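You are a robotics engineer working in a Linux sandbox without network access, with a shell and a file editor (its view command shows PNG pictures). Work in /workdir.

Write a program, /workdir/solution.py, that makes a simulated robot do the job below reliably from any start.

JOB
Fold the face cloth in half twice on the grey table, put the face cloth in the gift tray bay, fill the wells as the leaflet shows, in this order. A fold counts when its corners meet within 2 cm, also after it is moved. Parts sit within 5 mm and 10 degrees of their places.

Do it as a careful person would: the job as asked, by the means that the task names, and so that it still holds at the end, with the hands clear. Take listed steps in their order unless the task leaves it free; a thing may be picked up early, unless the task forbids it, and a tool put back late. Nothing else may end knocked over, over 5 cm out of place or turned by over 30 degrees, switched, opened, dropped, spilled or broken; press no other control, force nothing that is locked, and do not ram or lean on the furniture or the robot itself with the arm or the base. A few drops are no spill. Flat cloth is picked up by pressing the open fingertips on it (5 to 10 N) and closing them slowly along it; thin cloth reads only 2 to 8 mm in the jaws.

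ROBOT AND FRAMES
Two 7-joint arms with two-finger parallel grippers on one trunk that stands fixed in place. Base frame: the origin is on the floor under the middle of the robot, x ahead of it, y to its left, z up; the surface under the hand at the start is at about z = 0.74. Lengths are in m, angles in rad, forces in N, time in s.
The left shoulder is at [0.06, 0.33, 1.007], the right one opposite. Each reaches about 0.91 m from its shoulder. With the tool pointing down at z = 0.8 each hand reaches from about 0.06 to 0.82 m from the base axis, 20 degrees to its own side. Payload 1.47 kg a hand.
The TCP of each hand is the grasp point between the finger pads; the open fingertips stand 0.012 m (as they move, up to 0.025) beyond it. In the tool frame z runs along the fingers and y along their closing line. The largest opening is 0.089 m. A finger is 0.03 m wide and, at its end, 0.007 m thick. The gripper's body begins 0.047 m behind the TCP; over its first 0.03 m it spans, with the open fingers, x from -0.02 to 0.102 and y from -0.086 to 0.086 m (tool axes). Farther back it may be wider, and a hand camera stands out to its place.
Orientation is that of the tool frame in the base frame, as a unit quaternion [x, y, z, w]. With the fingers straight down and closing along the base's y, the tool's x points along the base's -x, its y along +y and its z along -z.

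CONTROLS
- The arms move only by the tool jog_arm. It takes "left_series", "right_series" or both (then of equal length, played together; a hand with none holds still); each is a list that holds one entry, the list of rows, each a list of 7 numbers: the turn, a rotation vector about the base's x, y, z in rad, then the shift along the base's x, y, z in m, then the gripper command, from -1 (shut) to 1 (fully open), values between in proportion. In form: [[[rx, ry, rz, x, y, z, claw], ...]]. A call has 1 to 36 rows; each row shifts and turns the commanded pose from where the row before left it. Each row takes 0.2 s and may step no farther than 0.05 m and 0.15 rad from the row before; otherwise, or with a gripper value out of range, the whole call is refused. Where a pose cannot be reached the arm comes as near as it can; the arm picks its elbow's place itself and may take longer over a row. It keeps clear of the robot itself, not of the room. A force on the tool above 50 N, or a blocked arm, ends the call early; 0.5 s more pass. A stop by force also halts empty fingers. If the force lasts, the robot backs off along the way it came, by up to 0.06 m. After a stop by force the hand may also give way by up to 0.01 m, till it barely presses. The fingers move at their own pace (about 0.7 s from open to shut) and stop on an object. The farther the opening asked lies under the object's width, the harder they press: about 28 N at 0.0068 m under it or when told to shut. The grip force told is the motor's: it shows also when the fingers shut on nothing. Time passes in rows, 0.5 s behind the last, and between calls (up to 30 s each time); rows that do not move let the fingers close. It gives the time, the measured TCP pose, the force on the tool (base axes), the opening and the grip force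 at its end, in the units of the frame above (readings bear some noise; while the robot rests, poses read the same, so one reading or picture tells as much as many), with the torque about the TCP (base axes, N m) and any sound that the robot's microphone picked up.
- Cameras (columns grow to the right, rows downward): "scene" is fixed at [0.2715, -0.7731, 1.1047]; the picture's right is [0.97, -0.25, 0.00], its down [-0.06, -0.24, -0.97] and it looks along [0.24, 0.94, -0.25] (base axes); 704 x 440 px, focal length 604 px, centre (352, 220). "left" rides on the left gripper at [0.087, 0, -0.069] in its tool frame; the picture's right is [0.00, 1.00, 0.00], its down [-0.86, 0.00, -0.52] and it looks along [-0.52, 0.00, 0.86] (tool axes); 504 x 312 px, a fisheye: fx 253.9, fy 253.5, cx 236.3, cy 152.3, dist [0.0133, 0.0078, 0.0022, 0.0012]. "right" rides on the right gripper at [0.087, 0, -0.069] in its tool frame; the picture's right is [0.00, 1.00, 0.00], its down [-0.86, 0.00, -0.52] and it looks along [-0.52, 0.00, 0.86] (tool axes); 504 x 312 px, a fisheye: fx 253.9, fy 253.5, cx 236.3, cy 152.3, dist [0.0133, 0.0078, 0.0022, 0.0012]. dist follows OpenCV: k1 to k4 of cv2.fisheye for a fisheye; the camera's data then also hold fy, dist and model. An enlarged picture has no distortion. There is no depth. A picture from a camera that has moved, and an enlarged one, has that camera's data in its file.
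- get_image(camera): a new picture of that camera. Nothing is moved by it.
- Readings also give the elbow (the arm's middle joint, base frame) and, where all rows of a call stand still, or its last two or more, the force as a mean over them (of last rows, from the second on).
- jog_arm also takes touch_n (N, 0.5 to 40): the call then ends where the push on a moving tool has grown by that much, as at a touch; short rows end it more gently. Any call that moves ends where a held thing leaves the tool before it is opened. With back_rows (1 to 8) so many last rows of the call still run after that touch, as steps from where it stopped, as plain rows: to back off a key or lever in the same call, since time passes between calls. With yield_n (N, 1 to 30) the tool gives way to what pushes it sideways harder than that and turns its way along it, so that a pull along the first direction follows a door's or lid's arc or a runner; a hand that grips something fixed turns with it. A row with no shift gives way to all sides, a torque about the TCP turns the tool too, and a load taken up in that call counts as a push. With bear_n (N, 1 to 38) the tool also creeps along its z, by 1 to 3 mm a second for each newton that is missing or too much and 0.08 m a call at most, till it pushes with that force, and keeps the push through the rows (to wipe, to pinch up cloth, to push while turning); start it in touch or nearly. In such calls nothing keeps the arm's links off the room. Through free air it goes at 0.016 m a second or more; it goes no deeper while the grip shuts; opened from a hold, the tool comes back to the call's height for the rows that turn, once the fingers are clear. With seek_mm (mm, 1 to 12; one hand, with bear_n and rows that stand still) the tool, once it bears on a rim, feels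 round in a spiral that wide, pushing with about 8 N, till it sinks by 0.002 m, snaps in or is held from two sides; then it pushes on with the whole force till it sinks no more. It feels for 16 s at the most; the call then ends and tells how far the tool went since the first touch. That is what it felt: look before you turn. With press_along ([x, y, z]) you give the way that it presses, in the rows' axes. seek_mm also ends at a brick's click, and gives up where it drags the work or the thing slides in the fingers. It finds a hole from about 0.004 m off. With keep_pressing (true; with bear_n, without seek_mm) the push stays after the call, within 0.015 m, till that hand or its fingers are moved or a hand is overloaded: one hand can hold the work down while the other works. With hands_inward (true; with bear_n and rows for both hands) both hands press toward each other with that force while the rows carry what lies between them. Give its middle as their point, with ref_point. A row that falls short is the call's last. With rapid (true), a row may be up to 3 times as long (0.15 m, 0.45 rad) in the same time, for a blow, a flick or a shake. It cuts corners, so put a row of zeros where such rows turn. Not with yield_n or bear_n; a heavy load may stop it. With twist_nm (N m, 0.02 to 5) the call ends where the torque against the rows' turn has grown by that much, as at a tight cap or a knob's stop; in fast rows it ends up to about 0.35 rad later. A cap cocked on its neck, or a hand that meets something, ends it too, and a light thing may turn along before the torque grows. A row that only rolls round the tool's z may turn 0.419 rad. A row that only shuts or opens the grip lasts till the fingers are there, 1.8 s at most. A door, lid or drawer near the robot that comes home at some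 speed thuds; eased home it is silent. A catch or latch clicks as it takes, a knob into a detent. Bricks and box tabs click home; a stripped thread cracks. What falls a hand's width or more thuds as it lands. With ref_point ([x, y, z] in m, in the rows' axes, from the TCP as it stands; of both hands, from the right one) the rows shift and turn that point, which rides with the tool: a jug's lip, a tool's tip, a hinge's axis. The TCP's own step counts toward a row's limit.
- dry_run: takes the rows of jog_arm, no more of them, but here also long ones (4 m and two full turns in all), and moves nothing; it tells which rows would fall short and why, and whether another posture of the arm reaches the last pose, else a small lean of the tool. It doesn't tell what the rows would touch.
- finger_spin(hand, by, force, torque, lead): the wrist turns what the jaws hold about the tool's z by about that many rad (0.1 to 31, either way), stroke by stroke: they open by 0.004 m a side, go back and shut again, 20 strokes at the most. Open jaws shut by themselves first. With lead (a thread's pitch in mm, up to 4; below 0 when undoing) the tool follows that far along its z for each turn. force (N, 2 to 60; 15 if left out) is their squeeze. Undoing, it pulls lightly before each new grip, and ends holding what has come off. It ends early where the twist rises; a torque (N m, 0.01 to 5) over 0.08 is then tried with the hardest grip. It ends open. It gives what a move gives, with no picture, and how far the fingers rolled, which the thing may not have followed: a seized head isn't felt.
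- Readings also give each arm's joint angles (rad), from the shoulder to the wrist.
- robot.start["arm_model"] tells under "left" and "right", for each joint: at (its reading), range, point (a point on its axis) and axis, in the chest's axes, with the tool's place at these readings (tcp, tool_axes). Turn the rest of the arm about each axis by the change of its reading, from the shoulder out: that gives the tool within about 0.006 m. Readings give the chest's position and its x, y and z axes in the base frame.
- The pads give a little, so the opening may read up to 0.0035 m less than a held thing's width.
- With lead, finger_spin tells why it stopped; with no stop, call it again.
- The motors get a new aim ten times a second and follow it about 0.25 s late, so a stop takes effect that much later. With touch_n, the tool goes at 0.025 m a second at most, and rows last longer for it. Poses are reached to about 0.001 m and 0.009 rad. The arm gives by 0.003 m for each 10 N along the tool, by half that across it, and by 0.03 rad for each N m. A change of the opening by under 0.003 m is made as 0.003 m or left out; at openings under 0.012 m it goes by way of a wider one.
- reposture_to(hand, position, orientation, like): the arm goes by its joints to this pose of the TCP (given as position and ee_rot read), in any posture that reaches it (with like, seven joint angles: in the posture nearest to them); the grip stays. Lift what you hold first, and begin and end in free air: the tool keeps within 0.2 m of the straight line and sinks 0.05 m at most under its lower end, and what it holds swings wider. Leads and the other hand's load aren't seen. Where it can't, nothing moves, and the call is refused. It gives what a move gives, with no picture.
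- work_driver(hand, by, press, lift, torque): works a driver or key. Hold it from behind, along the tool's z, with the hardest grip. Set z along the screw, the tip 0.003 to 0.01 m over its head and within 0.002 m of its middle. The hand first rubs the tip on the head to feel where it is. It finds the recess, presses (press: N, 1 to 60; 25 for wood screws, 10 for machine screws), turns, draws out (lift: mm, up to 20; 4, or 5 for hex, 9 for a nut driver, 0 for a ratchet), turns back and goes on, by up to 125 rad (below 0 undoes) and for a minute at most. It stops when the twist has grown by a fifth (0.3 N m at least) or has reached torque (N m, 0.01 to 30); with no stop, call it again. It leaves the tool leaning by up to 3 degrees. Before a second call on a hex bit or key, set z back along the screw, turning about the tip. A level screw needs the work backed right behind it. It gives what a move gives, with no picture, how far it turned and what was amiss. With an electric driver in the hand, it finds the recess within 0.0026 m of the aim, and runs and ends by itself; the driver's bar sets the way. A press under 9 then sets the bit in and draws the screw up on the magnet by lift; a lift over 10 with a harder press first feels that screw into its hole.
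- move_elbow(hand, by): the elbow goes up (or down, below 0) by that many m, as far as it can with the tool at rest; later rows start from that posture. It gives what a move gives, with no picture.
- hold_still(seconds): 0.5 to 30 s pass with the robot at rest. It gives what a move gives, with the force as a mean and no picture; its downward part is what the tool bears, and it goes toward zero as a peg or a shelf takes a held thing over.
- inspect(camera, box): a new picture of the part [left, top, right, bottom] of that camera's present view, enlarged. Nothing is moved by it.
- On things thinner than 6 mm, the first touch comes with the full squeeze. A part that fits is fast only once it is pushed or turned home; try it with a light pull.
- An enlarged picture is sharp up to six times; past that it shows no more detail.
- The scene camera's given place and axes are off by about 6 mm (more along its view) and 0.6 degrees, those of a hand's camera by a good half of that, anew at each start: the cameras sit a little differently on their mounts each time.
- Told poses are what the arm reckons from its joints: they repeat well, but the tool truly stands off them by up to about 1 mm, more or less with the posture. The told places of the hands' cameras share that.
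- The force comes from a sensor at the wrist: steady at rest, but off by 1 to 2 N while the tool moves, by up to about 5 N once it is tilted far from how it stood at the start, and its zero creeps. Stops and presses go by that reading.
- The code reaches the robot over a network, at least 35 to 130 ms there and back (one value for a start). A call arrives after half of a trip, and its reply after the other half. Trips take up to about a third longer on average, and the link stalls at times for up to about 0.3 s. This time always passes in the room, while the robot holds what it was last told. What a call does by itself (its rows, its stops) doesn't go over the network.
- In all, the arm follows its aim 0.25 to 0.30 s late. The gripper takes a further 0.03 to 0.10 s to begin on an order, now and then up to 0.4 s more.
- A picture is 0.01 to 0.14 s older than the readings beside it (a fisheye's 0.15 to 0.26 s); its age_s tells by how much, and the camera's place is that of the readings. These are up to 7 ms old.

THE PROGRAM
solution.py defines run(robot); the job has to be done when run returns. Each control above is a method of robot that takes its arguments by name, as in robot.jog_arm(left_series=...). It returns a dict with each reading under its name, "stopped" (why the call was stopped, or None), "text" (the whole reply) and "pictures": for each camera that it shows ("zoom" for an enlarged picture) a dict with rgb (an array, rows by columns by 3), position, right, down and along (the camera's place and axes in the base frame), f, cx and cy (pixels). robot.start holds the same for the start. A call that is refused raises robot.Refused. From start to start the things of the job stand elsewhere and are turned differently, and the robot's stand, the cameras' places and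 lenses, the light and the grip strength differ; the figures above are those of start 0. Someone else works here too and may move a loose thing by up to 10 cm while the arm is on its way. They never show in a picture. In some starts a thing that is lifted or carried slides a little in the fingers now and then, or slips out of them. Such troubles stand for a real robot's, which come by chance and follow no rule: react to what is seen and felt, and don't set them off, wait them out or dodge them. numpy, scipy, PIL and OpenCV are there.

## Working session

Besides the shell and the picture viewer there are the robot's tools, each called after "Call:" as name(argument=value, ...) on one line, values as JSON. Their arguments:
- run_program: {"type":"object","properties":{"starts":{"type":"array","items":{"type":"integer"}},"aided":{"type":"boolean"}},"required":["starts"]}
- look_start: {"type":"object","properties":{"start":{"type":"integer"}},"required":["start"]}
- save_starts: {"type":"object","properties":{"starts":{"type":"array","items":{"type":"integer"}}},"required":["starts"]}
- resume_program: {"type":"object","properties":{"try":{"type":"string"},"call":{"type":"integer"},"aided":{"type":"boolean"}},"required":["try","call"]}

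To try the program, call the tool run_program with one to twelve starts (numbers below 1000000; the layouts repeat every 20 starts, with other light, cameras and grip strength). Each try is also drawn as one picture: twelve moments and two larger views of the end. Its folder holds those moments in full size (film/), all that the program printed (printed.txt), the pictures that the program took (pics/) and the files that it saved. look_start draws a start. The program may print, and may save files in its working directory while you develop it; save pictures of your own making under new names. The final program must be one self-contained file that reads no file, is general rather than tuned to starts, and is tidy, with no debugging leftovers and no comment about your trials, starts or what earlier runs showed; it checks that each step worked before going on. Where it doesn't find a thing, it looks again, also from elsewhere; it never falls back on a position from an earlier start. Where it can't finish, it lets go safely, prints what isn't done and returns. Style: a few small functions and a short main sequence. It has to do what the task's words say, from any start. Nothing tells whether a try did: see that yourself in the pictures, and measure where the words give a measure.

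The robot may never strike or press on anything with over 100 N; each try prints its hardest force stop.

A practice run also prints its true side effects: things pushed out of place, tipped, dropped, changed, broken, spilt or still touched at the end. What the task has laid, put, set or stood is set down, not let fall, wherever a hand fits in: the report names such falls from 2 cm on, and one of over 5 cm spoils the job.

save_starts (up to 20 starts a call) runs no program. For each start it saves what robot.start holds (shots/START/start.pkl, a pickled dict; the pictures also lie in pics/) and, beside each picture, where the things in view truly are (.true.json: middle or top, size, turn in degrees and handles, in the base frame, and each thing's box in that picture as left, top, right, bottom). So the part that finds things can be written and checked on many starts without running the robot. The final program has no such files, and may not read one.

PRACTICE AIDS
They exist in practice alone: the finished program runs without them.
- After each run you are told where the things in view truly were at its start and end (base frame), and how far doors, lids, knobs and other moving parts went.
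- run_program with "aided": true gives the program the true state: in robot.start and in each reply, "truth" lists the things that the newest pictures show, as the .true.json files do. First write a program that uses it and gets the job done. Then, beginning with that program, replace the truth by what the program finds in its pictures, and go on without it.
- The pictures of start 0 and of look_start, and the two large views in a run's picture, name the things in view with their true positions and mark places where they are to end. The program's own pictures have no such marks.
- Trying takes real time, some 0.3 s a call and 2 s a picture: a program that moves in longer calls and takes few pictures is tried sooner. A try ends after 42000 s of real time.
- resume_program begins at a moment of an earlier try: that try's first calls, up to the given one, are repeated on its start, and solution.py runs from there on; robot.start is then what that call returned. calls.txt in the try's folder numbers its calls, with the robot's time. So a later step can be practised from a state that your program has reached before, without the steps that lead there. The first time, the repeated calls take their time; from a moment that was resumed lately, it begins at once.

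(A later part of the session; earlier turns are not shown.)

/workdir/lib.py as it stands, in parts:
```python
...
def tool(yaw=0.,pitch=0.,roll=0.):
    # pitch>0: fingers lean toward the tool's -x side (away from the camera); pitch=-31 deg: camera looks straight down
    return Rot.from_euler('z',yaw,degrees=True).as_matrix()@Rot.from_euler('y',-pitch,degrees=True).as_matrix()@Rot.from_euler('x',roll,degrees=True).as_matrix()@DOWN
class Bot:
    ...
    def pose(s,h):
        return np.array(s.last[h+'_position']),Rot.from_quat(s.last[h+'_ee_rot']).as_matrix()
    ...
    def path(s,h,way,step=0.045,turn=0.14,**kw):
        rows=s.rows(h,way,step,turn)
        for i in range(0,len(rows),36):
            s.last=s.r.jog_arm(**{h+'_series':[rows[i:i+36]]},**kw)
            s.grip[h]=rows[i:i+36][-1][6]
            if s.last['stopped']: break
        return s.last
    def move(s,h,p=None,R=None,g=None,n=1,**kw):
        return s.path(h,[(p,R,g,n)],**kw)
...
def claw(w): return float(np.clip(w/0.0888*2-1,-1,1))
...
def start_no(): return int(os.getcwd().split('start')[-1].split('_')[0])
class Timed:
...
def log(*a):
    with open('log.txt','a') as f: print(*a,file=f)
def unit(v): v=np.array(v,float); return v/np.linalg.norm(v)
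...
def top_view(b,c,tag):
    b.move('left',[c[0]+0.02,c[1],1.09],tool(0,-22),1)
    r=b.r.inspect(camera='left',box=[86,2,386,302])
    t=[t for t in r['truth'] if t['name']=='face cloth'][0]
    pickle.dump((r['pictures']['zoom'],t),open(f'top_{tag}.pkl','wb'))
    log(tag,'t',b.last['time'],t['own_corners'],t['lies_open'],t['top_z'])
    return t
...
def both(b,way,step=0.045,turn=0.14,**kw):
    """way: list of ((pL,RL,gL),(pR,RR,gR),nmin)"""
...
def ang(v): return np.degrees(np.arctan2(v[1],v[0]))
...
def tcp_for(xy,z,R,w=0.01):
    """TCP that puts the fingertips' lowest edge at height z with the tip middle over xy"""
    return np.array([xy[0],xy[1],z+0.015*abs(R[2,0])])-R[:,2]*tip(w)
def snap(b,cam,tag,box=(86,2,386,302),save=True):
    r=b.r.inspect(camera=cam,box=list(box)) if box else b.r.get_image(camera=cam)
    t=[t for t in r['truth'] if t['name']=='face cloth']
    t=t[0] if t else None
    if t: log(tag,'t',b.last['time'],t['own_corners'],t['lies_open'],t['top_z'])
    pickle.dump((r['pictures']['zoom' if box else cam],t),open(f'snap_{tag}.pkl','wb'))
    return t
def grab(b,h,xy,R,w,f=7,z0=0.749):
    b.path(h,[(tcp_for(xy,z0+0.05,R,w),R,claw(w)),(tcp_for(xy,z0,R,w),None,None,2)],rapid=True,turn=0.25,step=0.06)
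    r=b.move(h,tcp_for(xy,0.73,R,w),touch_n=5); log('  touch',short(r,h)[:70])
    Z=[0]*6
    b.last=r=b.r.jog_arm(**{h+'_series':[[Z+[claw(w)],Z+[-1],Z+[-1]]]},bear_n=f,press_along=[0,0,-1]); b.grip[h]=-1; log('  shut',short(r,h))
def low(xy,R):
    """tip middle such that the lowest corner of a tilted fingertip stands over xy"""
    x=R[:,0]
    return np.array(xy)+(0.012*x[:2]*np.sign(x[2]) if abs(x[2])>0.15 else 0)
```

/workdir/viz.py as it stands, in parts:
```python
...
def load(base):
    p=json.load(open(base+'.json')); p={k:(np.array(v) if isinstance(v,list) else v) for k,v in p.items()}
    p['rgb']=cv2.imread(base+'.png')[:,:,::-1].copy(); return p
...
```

```bash
cd /workdir; ls runs; ls runs/007_start0; wc runs/007_start0/texts.txt; head -c 14000 runs/007_start0/texts.txt | tail -c 7000
```

```text
002_start0
003_start0
004_start0
004_start20
004_start40
004_start60
005_start0
005_start100
005_start120
005_start140
005_start20
005_start40
005_start60
005_start80
006_start0
006_start100
006_start20
006_start40
006_start60
006_start80
007_start0
007_start100
007_start20
007_start40
007_start60
007_start80
calls.txt
film
film.png
log.txt
pics
printed.txt
snap_endl.pkl
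snap_endr.pkl
snap_f2.pkl
snap_f2e.pkl
snap_f2l.pkl
snap_gl.pkl
snap_gr.pkl
snap_hang.pkl
snap_midl.pkl
snap_midr.pkl
solution.py
texts.txt
timing.txt
top_1.pkl
top_3.pkl
top_4.pkl
   40  1533 10655 runs/007_start0/texts.txt
r_force: 27.8
jog_arm {'left_series': 3, 'rapid': True} time: 24.0 | left_position: [0.5996, 0.5052, 0.7737] | left_ft_force: [0.4, 0.2, 0.4] | left_width: 0.0396 | left_gripper_force: 0.0 | right_position: [0.4727, 0.3172, 0.7718] | right_ft_force: [0.1, -0.5, 6.7] | right_width: 0.0036 | right_gripper_force: 28.2
jog_arm {'left_series': 1, 'touch_n': 5} time: 25.3 | left_position: [0.6005, 0.5064, 0.7679] | left_ft_force: [-0.2, 0.4, 2.6] | left_width: 0.0396 | left_gripper_force: 0.1 | right_position: [0.4727, 0.3172, 0.773] | right_ft_force: [0.2, -0.3, 2.7] | right_width: 0.0032 | right_gripper_force: 27.8 | stopped in row 1 (left hand): the force on the tool changed by as much as was asked; the commanded pose now lies on the row's line, as far along as the tool got
jog_arm {'left_series': 3, 'bear_n': 7, 'press_along': [0, 0, -1]} time: 31.2 | left_position: [0.6004, 0.5062, 0.7688] | left_ft_force: [-1.0, -0.5, 7.1] | left_mean force: [-1.03, -0.48, 6.94] | left_width: 0.006 | left_gripper_force: 15.2 | right_position: [0.4725, 0.317, 0.7729] | right_ft_force: [0.8, 0.0, 2.8] | right_mean force: [0.74, -0.12, 2.76] | right_width: 0.0032 | right_gripper_force: 28.1
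inspect {'camera': 'left', 'box': [136, 112, 336, 312]} 2.07 times; it has an f, cx and cy of its own
inspect {'camera': 'right', 'box': [136, 112, 336, 312]} 2.07 times; it has an f, cx and cy of its own
jog_arm {'left_series': 9, 'right_series': 9} time: 34.0 | left_position: [0.5528, 0.4952, 1.042] | left_ft_force: [-0.1, -0.1, -0.1] | left_width: 0.0048 | left_gripper_force: 27.7 | right_position: [0.542, 0.2934, 1.0152] | right_ft_force: [0.1, -0.1, 0.0] | right_width: 0.0032 | right_gripper_force: 28.0 | right hand out of reach, approached as far as the arm can: row 9 (row 9: the arm is stretched; short by 0.035 m and 0.087 rad)
jog_arm {'left_series': 2, 'touch_n': 2} time: 36.6 | left_position: [0.5532, 0.5453, 1.0403] | left_ft_force: [-0.1, -1.9, -0.1] | left_width: 0.0048 | left_gripper_force: 27.6 | right_position: [0.5415, 0.294, 1.0152] | right_ft_force: [0.1, 2.0, 0.1] | right_width: 0.0032 | right_gripper_force: 28.1
get_image {'camera': 'scene'} taken
jog_arm {'left_series': 14, 'right_series': 14} time: 37.4 | left_position: [0.5592, 0.5417, 1.0216] | left_ft_force: [0.2, -1.0, 0.3] | left_width: 0.0048 | left_gripper_force: 27.8 | right_position: [0.5435, 0.2922, 1.0148] | right_ft_force: [-0.2, 0.7, 0.4] | right_width: 0.0032 | right_gripper_force: 27.5 | right hand out of reach, approached as far as the arm can: row 1 (row 1: the arm is stretched; short by 0.018 m and 0.07 rad)
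inspect {'camera': 'left', 'box': [86, 2, 386, 302]} 1.29 times; it has an f, cx and cy of its own
inspect {'camera': 'right', 'box': [86, 2, 386, 302]} 1.29 times; it has an f, cx and cy of its own
jog_arm {'left_series': 12, 'right_series': 12} time: 40.6 | left_position: [0.518, 0.5792, 0.7758] | left_ft_force: [-0.1, -0.5, 0.4] | left_width: 0.0048 | left_gripper_force: 28.5 | right_position: [0.4892, 0.3302, 0.7819] | right_ft_force: [0.1, 0.6, 0.8] | right_width: 0.0032 | right_gripper_force: 28.1
inspect {'camera': 'left', 'box': [86, 2, 386, 302]} 1.29 times; it has an f, cx and cy of its own
inspect {'camera': 'right', 'box': [86, 2, 386, 302]} 1.29 times; it has an f, cx and cy of its own
jog_arm {'left_series': 3, 'right_series': 3} time: 41.9 | left_position: [0.5168, 0.5792, 0.8649] | left_ft_force: [-0.3, -0.1, -0.3] | left_width: 0.0499 | left_gripper_force: 0.0 | right_position: [0.4893, 0.3309, 0.8685] | right_ft_force: [0.2, -0.1, -0.9] | right_width: 0.0496 | right_gripper_force: 0.0
jog_arm {'left_series': 10, 'right_series': 10, 'rapid': True} time: 45.3 | left_position: [0.5286, 0.4337, 1.0892] | left_ft_force: [0.0, -0.3, 0.4] | left_width: 0.0883 | left_gripper_force: 0.0 | right_position: [0.4209, -0.0989, 0.9999] | right_ft_force: [0.2, 0.1, -0.2] | right_width: 0.0496 | right_gripper_force: 0.0
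jog_arm {'left_series': 1} time: 46.8 | left_position: [0.5287, 0.4294, 1.0908] | left_ft_force: [-0.1, 0.1, 0.1] | left_width: 0.0883 | left_gripper_force: 0.1 | right_position: [0.4209, -0.099, 0.9999] | right_ft_force: [0.0, 0.4, -0.3] | right_width: 0.0496 | right_gripper_force: 0.2
inspect {'camera': 'left', 'box': [86, 2, 386, 302]} 1.29 times; it has an f, cx and cy of its own
jog_arm {'left_series': 8, 'rapid': True} time: 49.0 | left_position: [0.4736, 0.5734, 0.7809] | left_ft_force: [-0.1, 0.0, -0.1] | left_width: 0.0404 | left_gripper_force: 0.0 | right_position: [0.4209, -0.099, 0.9999] | right_ft_force: [0.0, 0.1, 0.0] | right_width: 0.0496 | right_gripper_force: 0.1
jog_arm {'left_series': 1, 'touch_n': 5} time: 50.5 | left_position: [0.4742, 0.573, 0.7708] | left_ft_force: [-0.7, 0.2, 2.8] | left_width: 0.0404 | left_gripper_force: 0.1 | right_position: [0.4208, -0.099, 0.9999] | right_ft_force: [0.0, 0.3, 0.0] | right_width: 0.0496 | right_gripper_force: 0.1 | stopped in row 1 (left hand): the force on the tool changed by as much as was asked; the commanded pose now lies on the row's line, as far along as the tool got
jog_arm {'left_series': 3, 'bear_n': 7, 'press_along': [0, 0, -1]} time: 52.4 | left_position: [0.4747, 0.5723, 0.7707] | left_ft_force: [0.8, -0.4, 7.4] | left_mean force: [0.1, -0.71, 6.4] | left_width: 0.0096 | left_gripper_force: 27.7 | right_position: [0.4208, -0.0991, 0.9999] | right_ft_force: [0.1, 0.5, 0.0] | right_mean force: [-0.03, 0.26, 0.06] | right_width: 0.0496 | right_gripper_force: 0.0
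jog_arm {'left_series': 5} time: 54.0 | left_position: [0.4677, 0.4638, 0.8605] | left_ft_force: [0.3, 0.5, 0.1] | left_width: 0.0092 | left_gripper_force: 27.8 | right_position: [0.4209, -0.0989, 0.9999] | right_ft_force: [-0.1, 0.4, 0.1] | right_width: 0.0496 | right_gripper_force: 0.0
get_image {'camera': 'scene'} taken
inspect {'camera': 'left', 'box': [86, 2, 386, 302]} 1.29 times; it has an f, cx and cy of its own
jog_arm {'left_series': 5} time: 55.7 | left_position: [0.4665, 0.3524, 0.7857] | left_ft_force: [0.2, 0.8, 2.3] | left_width: 0.0084 | left_gripper_force: 25.9 | right_position: [0.4208, -0.0991, 0.9999] | right_ft_force: [-0.1, 0.2, -0.1] | right_width: 0.0496 | right_gripper_force: 0.1
inspect {'camera': 'left', 'box': [86, 2, 386, 302]} 1.29 times; it has an f, cx and cy of its own
jog_arm {'left_series': 3} time: 57.5 | left_position: [0.466, 0.3527, 0.8644] | left_ft_force: [0.2, 0.0, 0.2] | left_width: 0.0499 | left_gripper_force: 0.0 | right_position: [0.4209, -0.0989, 1.0] | right_ft_force: [0.0, 0.2, -0.4] | right_width: 0.0496 | right_gripper_force: 0.1
jog_arm {'left_series': 6} time: 59.4 | left_position: [0.5289, 0.4304, 1.0898] | left_ft_force: [-0.1, -0.3, 0.0] | left_width: 0.0888 | left_gripper_force: 0.0 | right_position: [0.4208, -0.0991, 0.9999] | right_ft_force: [0.1, 0.3, -0.1] | right_width: 0.0496 | right_gripper_force: 0.1
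inspect {'camera': 'left', 'box': [86, 2, 386, 302]} 1.29 times; it has an f, cx and cy of its own
```

```bash
cd /workdir; python3 -c "
import pickle,numpy as np
s=pickle.load(open('shots/0/start.pkl','rb'))
m=s['arm_model']
print(m.keys())
for h in ('right',):
    print(m[h])
"; cat runs/007_start0/log.txt | cut -c1-260; cat viz.py tops.py snaps.py mont.py
```

```text
dict_keys(['left', 'right'])
{'at': [0.47665, -0.04102, 0.07278, 1.99927, 0.00262, 1.18141, -2.59286], 'range': [[-3.05433, 3.05433], [-2.02458, 2.05949], [-3.05433, 3.05433], [-0.05236, 3.15905], [-3.05433, 3.05433], [-1.65806, 3.10669], [-3.05433, 3.05433]], 'point': [[0.06, -0.33, 0.0], [0.06, -0.33, 0.0], [0.0493, -0.3355, 0.2928], [0.0941, -0.3081, 0.2949], [0.3896, -0.1274, 0.2372], [0.3896, -0.1274, 0.2372], [0.4546, -0.0877, 0.1404]], 'axis': [[0.0, 0.0, 1.0], [-0.4588, 0.8885, 0.0], [-0.0364, -0.0188, 0.9992], [-0.5222, 0.8528, -0.003], [0.7902, 0.4825, -0.3779], [-0.5214, 0.8533, -0.0006], [0.0019, 0.0004, -1.0]], 'slides': [False, False, False, False, False, False, False], 'tcp': [0.4549, -0.0876, -0.0094], 'tool_axes': [[-1.0, 0.0002, -0.0019], [0.0002, 1.0, 0.0004], [0.0019, 0.0004, -1.0]]}
variant 1 0 0.085
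  touch t=4.7 p=[0.535, 0.4009, 0.7835] F=[0.4, 0.7, 3.6] w=0.0504 gf=0.1 stop
  shut t=10.7 p=[0.536, 0.4005, 0.7823] F=[0.7, -0.1, 6.9] w=0.0076 gf=12.7 stop=None
1 t 15.0 [[0.512, 0.515, 0.743], [0.444, 0.443, 0.743], [0.476, 0.296, 0.743], [0.619, 0.51, 0.746]] 0.42 0.794
  touch t=20.5 p=[0.473, 0.3159, 0.7715] F=[0.4, -0.1, 1.7] w=0.0404 gf=0.1 st
  shut t=22.9 p=[0.4725, 0.3176, 0.7718] F=[0.0, 0.2, 7.5] w=0.0036 gf=27.8 stop=None
  touch t=25.3 p=[0.6005, 0.5064, 0.7679] F=[-0.2, 0.4, 2.6] w=0.0396 gf=0.1 s
  shut t=31.2 p=[0.6004, 0.5062, 0.7688] F=[-1.0, -0.5, 7.1] w=0.006 gf=15.2 stop=None
gl t 31.2 [[0.513, 0.514, 0.744], [0.442, 0.443, 0.743], [0.473, 0.316, 0.744], [0.605, 0.505, 0.741]] 0.41 0.793
gr t 31.2 [[0.513, 0.514, 0.744], [0.442, 0.443, 0.743], [0.473, 0.316, 0.744], [0.605, 0.505, 0.741]] 0.41 0.793
span 0.2503 [-0.1, -1.9, -0.1] [0.1, 2.0, 0.1] 0.0048 0.0032 None
hang t 36.6 [[0.549, 0.599, 0.782], [0.517, 0.337, 0.743], [0.543, 0.294, 0.986], [0.559, 0.549, 1.011]] 0.17 1.024
midl t 37.4 [[0.546, 0.583, 0.76], [0.516, 0.321, 0.743], [0.545, 0.292, 0.986], [0.565, 0.546, 0.992]] 0.17 1.005
midr t 37.4 [[0.547, 0.583, 0.76], [0.515, 0.321, 0.743], [0.545, 0.292, 0.986], [0.565, 0.546, 0.992]] 0.17 1.005
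aim [0.51741889 0.57952285] [0.48894465 0.33084774]
endl t 40.6 [[0.544, 0.585, 0.743], [0.524, 0.317, 0.743], [0.49, 0.33, 0.753], [0.524, 0.581, 0.747]] 0.47 0.765
endr t 40.6 [[0.544, 0.585, 0.743], [0.524, 0.317, 0.743], [0.49, 0.33, 0.753], [0.523, 0.581, 0.747]] 0.47 0.765
3 t 46.8 [[0.545, 0.585, 0.743], [0.524, 0.317, 0.743], [0.534, 0.324, 0.755], [0.53, 0.586, 0.749]] 0.48 0.766
  touch t=50.5 p=[0.4742, 0.573, 0.7708] F=[-0.7, 0.2, 2.8] w=0.0404 gf=0.1 st
  shut t=52.4 p=[0.4747, 0.5723, 0.7707] F=[0.8, -0.4, 7.4] w=0.0096 gf=27.7 stop=None
f2 t 54.0 [[0.487, 0.528, 0.743], [0.52, 0.326, 0.743], [0.531, 0.334, 0.755], [0.516, 0.498, 0.832]] 0.33 0.851
f2l t 54.0 [[0.486, 0.532, 0.745], [0.52, 0.326, 0.743], [0.531, 0.334, 0.755], [0.516, 0.498, 0.832]] 0.33 0.851
f2e t 55.7 [[0.469, 0.455, 0.764], [0.52, 0.323, 0.743], [0.537, 0.329, 0.756], [0.515, 0.381, 0.788]] 0.24 0.799
aim [0.46599467 0.35253635]
4 t 59.4 [[0.469, 0.456, 0.763], [0.52, 0.323, 0.743], [0.539, 0.329, 0.755], [0.539, 0.303, 0.752]] 0.26 0.797
import numpy as np, cv2, json
def load(base):
    p=json.load(open(base+'.json')); p={k:(np.array(v) if isinstance(v,list) else v) for k,v in p.items()}
    p['rgb']=cv2.imread(base+'.png')[:,:,::-1].copy(); return p
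def project(p,P):
    d=np.asarray(P,float)-p['position']; x,y,z=d@p['right'],d@p['down'],d@p['along']
    if p.get('model')=='fisheye':
        r=np.hypot(x,y)+1e-12; t=np.arctan2(r,z); k=p['dist']
        td=t*(1+k[0]*t**2+k[1]*t**4+k[2]*t**6+k[3]*t**8)
        return np.stack([p['cx']+p['f']*td*x/r,p['cy']+p['fy']*td*y/r],-1)
    z=np.where(z>1e-3,z,1e-9)
    return np.stack([p['cx']+p['f']*x/z,p['cy']+p['f']*y/z],-1)
def top(p,x0,x1,y0,y1,z=0.74,res=0.001,grid=0.1):
    xs=np.arange(x1,x0,-res); ys=np.arange(y1,y0,-res)
    X,Y=np.meshgrid(xs,ys,indexing='ij')
    uv=project(p,np.stack([X,Y,np.full_like(X,z)],-1)).astype(np.float32)
    im=cv2.remap(np.ascontiguousarray(p['rgb'][:,:,::-1]),uv[...,0],uv[...,1],cv2.INTER_LINEAR)
    if grid:
        for x in np.arange(np.ceil(x0/grid)*grid,x1,grid):
            r=int((x1-x)/res); cv2.line(im,(0,r),(8,r),(0,0,255),1); cv2.putText(im,f'{x:.1f}',(10,r+4),0,0.4,(0,0,255),1)
        for y in np.arange(np.ceil(y0/grid)*grid,y1,grid):
            c=int((y1-y)/res); cv2.line(im,(c,0),(c,8),(0,0,255),1); cv2.putText(im,f'{y:.1f}',(c-10,20),0,0.4,(0,0,255),1)
    return im
import sys,pickle,glob,os
from viz import *
from mont import montage
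cols=int(sys.argv[1]); res=float(sys.argv[2]); ims=[]
for d in sys.argv[3:]:
    for f in sorted(glob.glob(d+'/top_*.pkl'),key=os.path.getmtime) if os.path.isdir(d) else [d]:
        p,t=pickle.load(open(f,'rb'))
        c=np.array(t['centre']); x1=c[0]+0.21; y1=c[1]+0.21
        im=top(p,x1-0.42,x1,y1-0.42,y1,z=0.745,res=res)
        for k,q in enumerate(t['own_corners']):
            q=np.array(q); q=p['position']+(q-p['position'])*(0.745-p['position'][2])/(q[2]-p['position'][2])
            uv=(int((y1-q[1])/res),int((x1-q[0])/res)); cv2.circle(im,uv,2,(255,0,0),-1); cv2.putText(im,str(k),(uv[0]+4,uv[1]),0,0.45,(255,0,0),1)
        cv2.putText(im,f.split('start')[1].replace('/top_',':')[:-4],(30,im.shape[0]-8),0,0.55,(0,0,255),2)
        ims.append(im)
cv2.imwrite('v/a.png',montage(ims,cols,ims[0].shape[0]))
import sys,pickle
from viz import *
from mont import montage
cols=int(sys.argv[1]); h=int(sys.argv[2]); ims=[]
for f in sys.argv[3:]:
    p,t=pickle.load(open(f,'rb')); im=np.ascontiguousarray(p['rgb'][:,:,::-1])
    if t:
        for k,uv in enumerate(project(p,t['own_corners'])):
            if np.all(np.abs(uv)<2000):
                uv=tuple(int(x) for x in uv); cv2.circle(im,uv,2,(255,0,0),-1); cv2.putText(im,str(k),(uv[0]+4,uv[1]),0,0.55,(255,0,0),1)
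    cv2.putText(im,f.split('start')[1].replace('/snap_',':').replace('/top_',':')[:-4],(5,im.shape[0]-8),0,0.7,(0,0,255),2); ims.append(im)
cv2.imwrite('v/a.png',montage(ims,cols,h))
import sys,cv2,numpy as np
def montage(ims,cols=3,h=400):
    ims=[cv2.resize(i,(int(i.shape[1]*h/i.shape[0]),h),interpolation=cv2.INTER_AREA) for i in ims]
    rows=[np.hstack(ims[i:i+cols]) for i in range(0,len(ims),cols)]
    W=max(r.shape[1] for r in rows)
    return np.vstack([np.pad(r,((0,0),(0,W-r.shape[1]),(0,0))) for r in rows])
if __name__=='__main__':
    cols,h=int(sys.argv[1]),int(sys.argv[2]); ims=[]
    for f in sys.argv[3:]:
        im=cv2.imread(f); cv2.putText(im,f.split('/')[-1][:-4],(5,20),0,0.6,(0,0,255),2); ims.append(im)
    cv2.imwrite('/workdir/v/a.png',montage(ims,cols,h))
```

View /workdir/runs/007_start0/film.png

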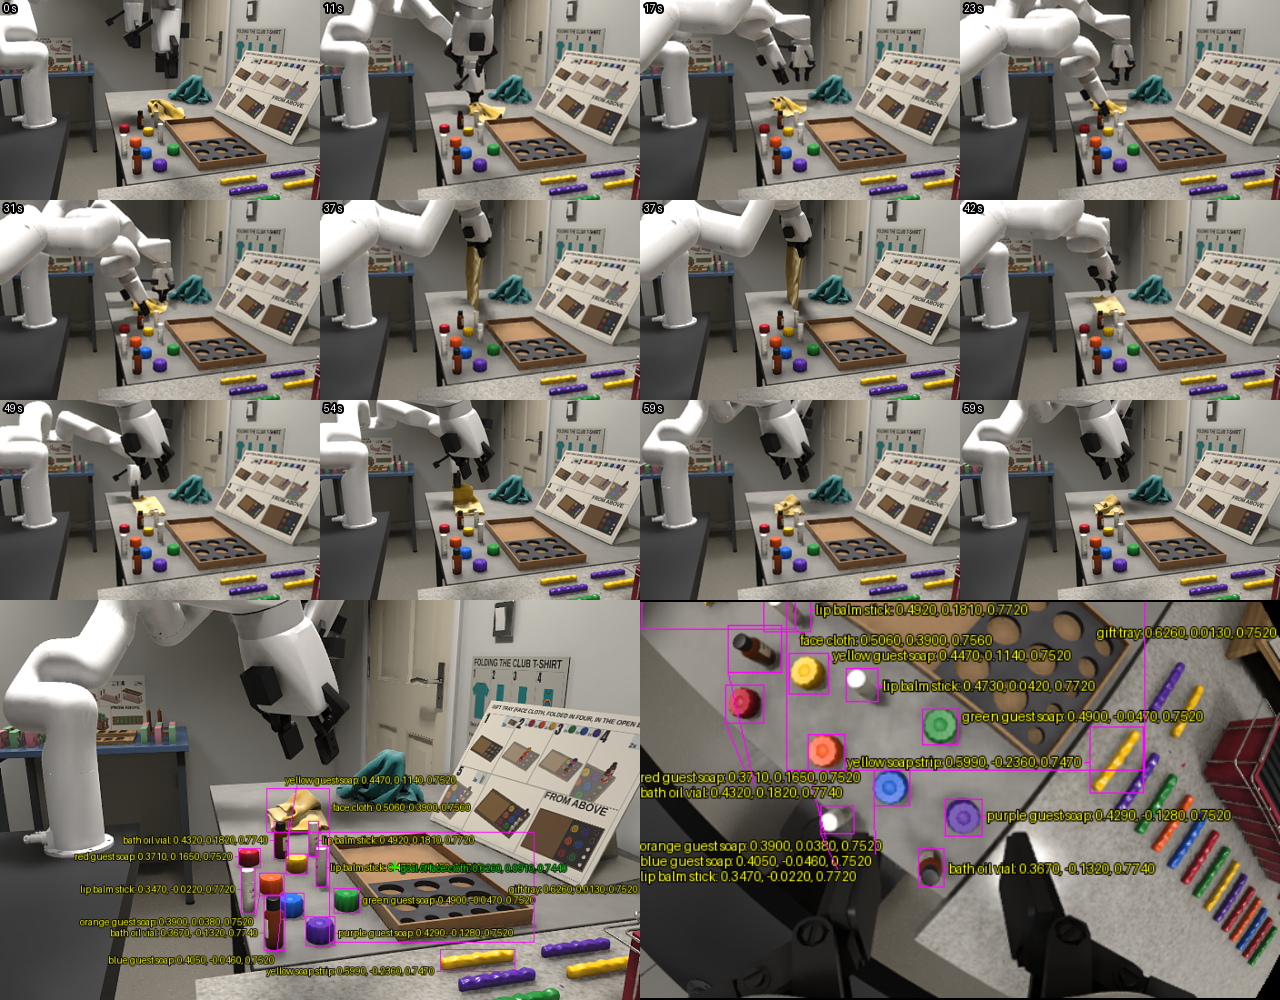

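```bash
cd /workdir
cat >> lib.py <<'E'
SH={'left':np.array([0.06,0.33,1.007]),'right':np.array([0.06,-0.33,1.007])}
def stretch(h,p,R):
    a=R[:,2]; v=np.array(p)-0.247*a-SH[h]; u=v@a
    return np.hypot(u,np.linalg.norm(v-u*a)-0.076)
def lean(h,xy,z,yaw,t0=0,lim=0.615):
    for t in range(t0,80):
        R=tool(yaw,-t)
        if stretch(h,tcp_for(xy,z,R),R)<=lim: return R
    return R
E
cat > solution.py <<'E'
import sys,os,time
sys.path.insert(0,'/workdir')
from lib import *
def arc(a,c,h,z0,z1,n=10):
    return [(a+(c-a)*(0.5*s+0.5*(1-np.cos(np.pi*s))/2),z0+h*np.sin(np.pi*s)+(z1-z0)*s) for s in np.linspace(0,1,n+1)[1:]]
def run(robot):
    b=Bot(Timed(robot)); s=start_no()//20
    T={t['name']:t for t in robot.start['truth']}; O=np.array(T['grey table']['top'][:2]); t=T['face cloth']
    Ht,par,hh=[(0.085,0,0.085),(0.07,1,0.085),(0.1,0,0.1),(0.085,1,0.1)][s%4]; w=0.04
    log('variant',Ht,par,hh)
    C=O+[-0.2,0.12]
    p=O+[-0.175,0.090]; d=np.array([-0.06,0.12]); R=tool(ang(d)-90)
    both(b,[((tcp_for(p,0.85,R),R,claw(w)),([0.42,-0.05,1.0],tool(-90,-25),claw(w)))],rapid=True,turn=0.3,step=0.08)
    grab(b,'left',p,R,0.05,z0=0.775)
    b.path('left',[(tcp_for(p+0.1*d,0.77,R),),(tcp_for(p+d,0.765,R),),(None,None,claw(0.05),1),(tcp_for(p+d,0.83,R),)],step=0.04)
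    t=top_view(b,C,'1')
    c=np.array(t['own_corners'])[:,:2]; e=unit(c[3]-c[2]); n=np.array([e[1],-e[0]]); a=ang(e)
    def L(xy,z,a,g=None): R=lean('left',xy,z,a+45); return tcp_for(xy,z,R),R,g
    def Rr(xy,z,a,g=None): R=lean('right',xy,z,a-225,15); return tcp_for(low(xy,R),z,R),R,g
    ins=0.014
    pl=c[3]-(e+n)*ins; pr=c[2]+(e-n)*ins
    both(b,[(L(pl,0.85,a,claw(w)),Rr(pr,0.88,a))],rapid=True,turn=0.25,step=0.07)
    R=Rr(pr,0.74,a)[1]; log('tilt',np.degrees(np.arccos(-R[2,2])))
    grab(b,'right',low(pr,R),R,w); grab(b,'left',pl,L(pl,0.74,a)[1],w)
    span=0.205; y0=O[1]-0.01; xe=O[0]-0.20
    def W(x,H,g=None,n=1): return (L([x,y0+span],0.74+H,90,g),Rr([x,y0],0.74+H,90,g),n)
    both(b,[((b.pose('left')[0]+[0,0,0.04],),(b.pose('right')[0]+[0,0,0.04],Rr(pr,0.79,a)[1]),2),W(xe,0.15),W(xe+0.03,0.29)],step=0.04)
    r=b.move('left',b.pose('left')[0]+[0,0.06,0],touch_n=2); 
    span=b.pose('left')[0][1]-y0-0.005
    log('span',span,r['left_ft_force'],r['right_ft_force'],r['left_width'],r['right_width'],r['stopped'])
    t=snap(b,'scene','hang',None)
    both(b,[W(xe+0.04,0.255),W(xe-0.04,0.21),W(xe-0.11,0.15),W(xe-0.185,Ht),W(xe-0.14,Ht+0.01),W(xe-0.11,Ht+0.005)],step=0.03)
    t=snap(b,'left','midl',(0,0,504,312)); snap(b,'right','midr',(0,0,504,312))
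    c=np.array(t['own_corners'])[:,:2]; e=unit(c[0]-c[1]); n=np.array([e[1],-e[0]]); a=ang(e); m=(c[0]+c[1])/2-n*0.028
    def F(back,H,g=None,k=1): return (L(m+e*span/2-n*back,0.74+H,a,g),Rr(m-e*span/2-n*back,0.74+H,a,g),k)
    log('aim',m+e*span/2,m-e*span/2)
    both(b,[F(0.025,0.06),F(0.005,0.03),F(0,0.012,k=1)],step=0.025)
    snap(b,'scene','end',None)
    both(b,[F(0,0.012,claw(w+0.01),1),F(0,0.1)])
    both(b,[(([C[0]+0.02,C[1],1.09],tool(0,-22),1),([0.42,-0.1,1.0],tool(-135,-25)))],rapid=True,turn=0.25,step=0.07)
    t=top_view(b,C,'3')
    c=np.array(t['own_corners'])[:,:2]
    if max(np.linalg.norm(c[0]-c[3]),np.linalg.norm(c[1]-c[2]))>0.04: return
    l=(c[0]+c[3])/2; r=(c[1]+c[2])/2; e=unit(l-r); n=np.array([e[1],-e[0]])
    i2=0.018 if par else 0.014; o2=0.022 if par else 0.03
    p=l-n*0.064-e*i2; q=r-n*0.064+e*o2; R=tool(ang(e)-(0 if par else 90))
    grab(b,'left',p,R,0.04,z0=0.757)
    way=[(tcp_for(xy,z,R),) for xy,z in arc(p,q,hh,0.748,0.76)]
    b.path('left',way[:5],step=0.035); snap(b,'scene','f2',None)
    b.path('left',way[5:],step=0.035); snap(b,'left','f2e'); log('aim',q)
    b.path('left',[(None,None,claw(0.05),1),(tcp_for(q,0.84,R),)])
    t=top_view(b,C,'4')
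    c=np.array(t['own_corners'])[:,:2]
    if np.ptp(c,axis=0).max()>0.045: return
    p=c.mean(0)-n*0.064+e*(i2+0.004)
    grab(b,'left',p,R,0.05,z0=0.765)
    B=np.array(T['gift tray bay']['top'][:2]); R2=tool(0 if not par else 90)
    b.path('left',[(tcp_for(p+e*0.02,0.79,R),),(tcp_for(p+e*0.08,0.91,R),),(tcp_for(B+[0,0.07],0.91,R2),R2)],step=0.03)
    snap(b,'scene','carry',None)
    q=B-[0,0.068-o2]
    b.path('left',[(tcp_for(B+[0,0.07],0.86,R2),),(tcp_for(B+[0,0.04],0.835,R2),),(tcp_for(q,0.775,R2),),(tcp_for(q,0.76,R2),),(None,None,claw(0.05),1),(tcp_for(q,0.86,R2),)],step=0.025)
    t=top_view(b,B+[0,0.05],'5')
E
python3 - <<'E'
import sys; sys.path.insert(0,'/workdir')
from lib import *
for O in ([.809,.311],[.759,.361],[.709,.311],[.659,.161]):
    O=np.array(O)
    print(O,[int(round(np.degrees(np.arccos(-lean('right',O+[x,-.01],.74+H,-135)[2,2])))) for x,H in[(-.23,0),(-.2,.15),(-.17,.29),(-.16,.255),(-.385,.085),(-.228,.012)]])
E
```

```text
[0.809 0.311] [32, 38, 52, 51, 10, 32]
[0.759 0.361] [36, 41, 54, 54, 15, 36]
[0.709 0.311] [16, 22, 35, 34, 0, 16]
[0.659 0.161] [0, 0, 6, 4, 0, 0]
```

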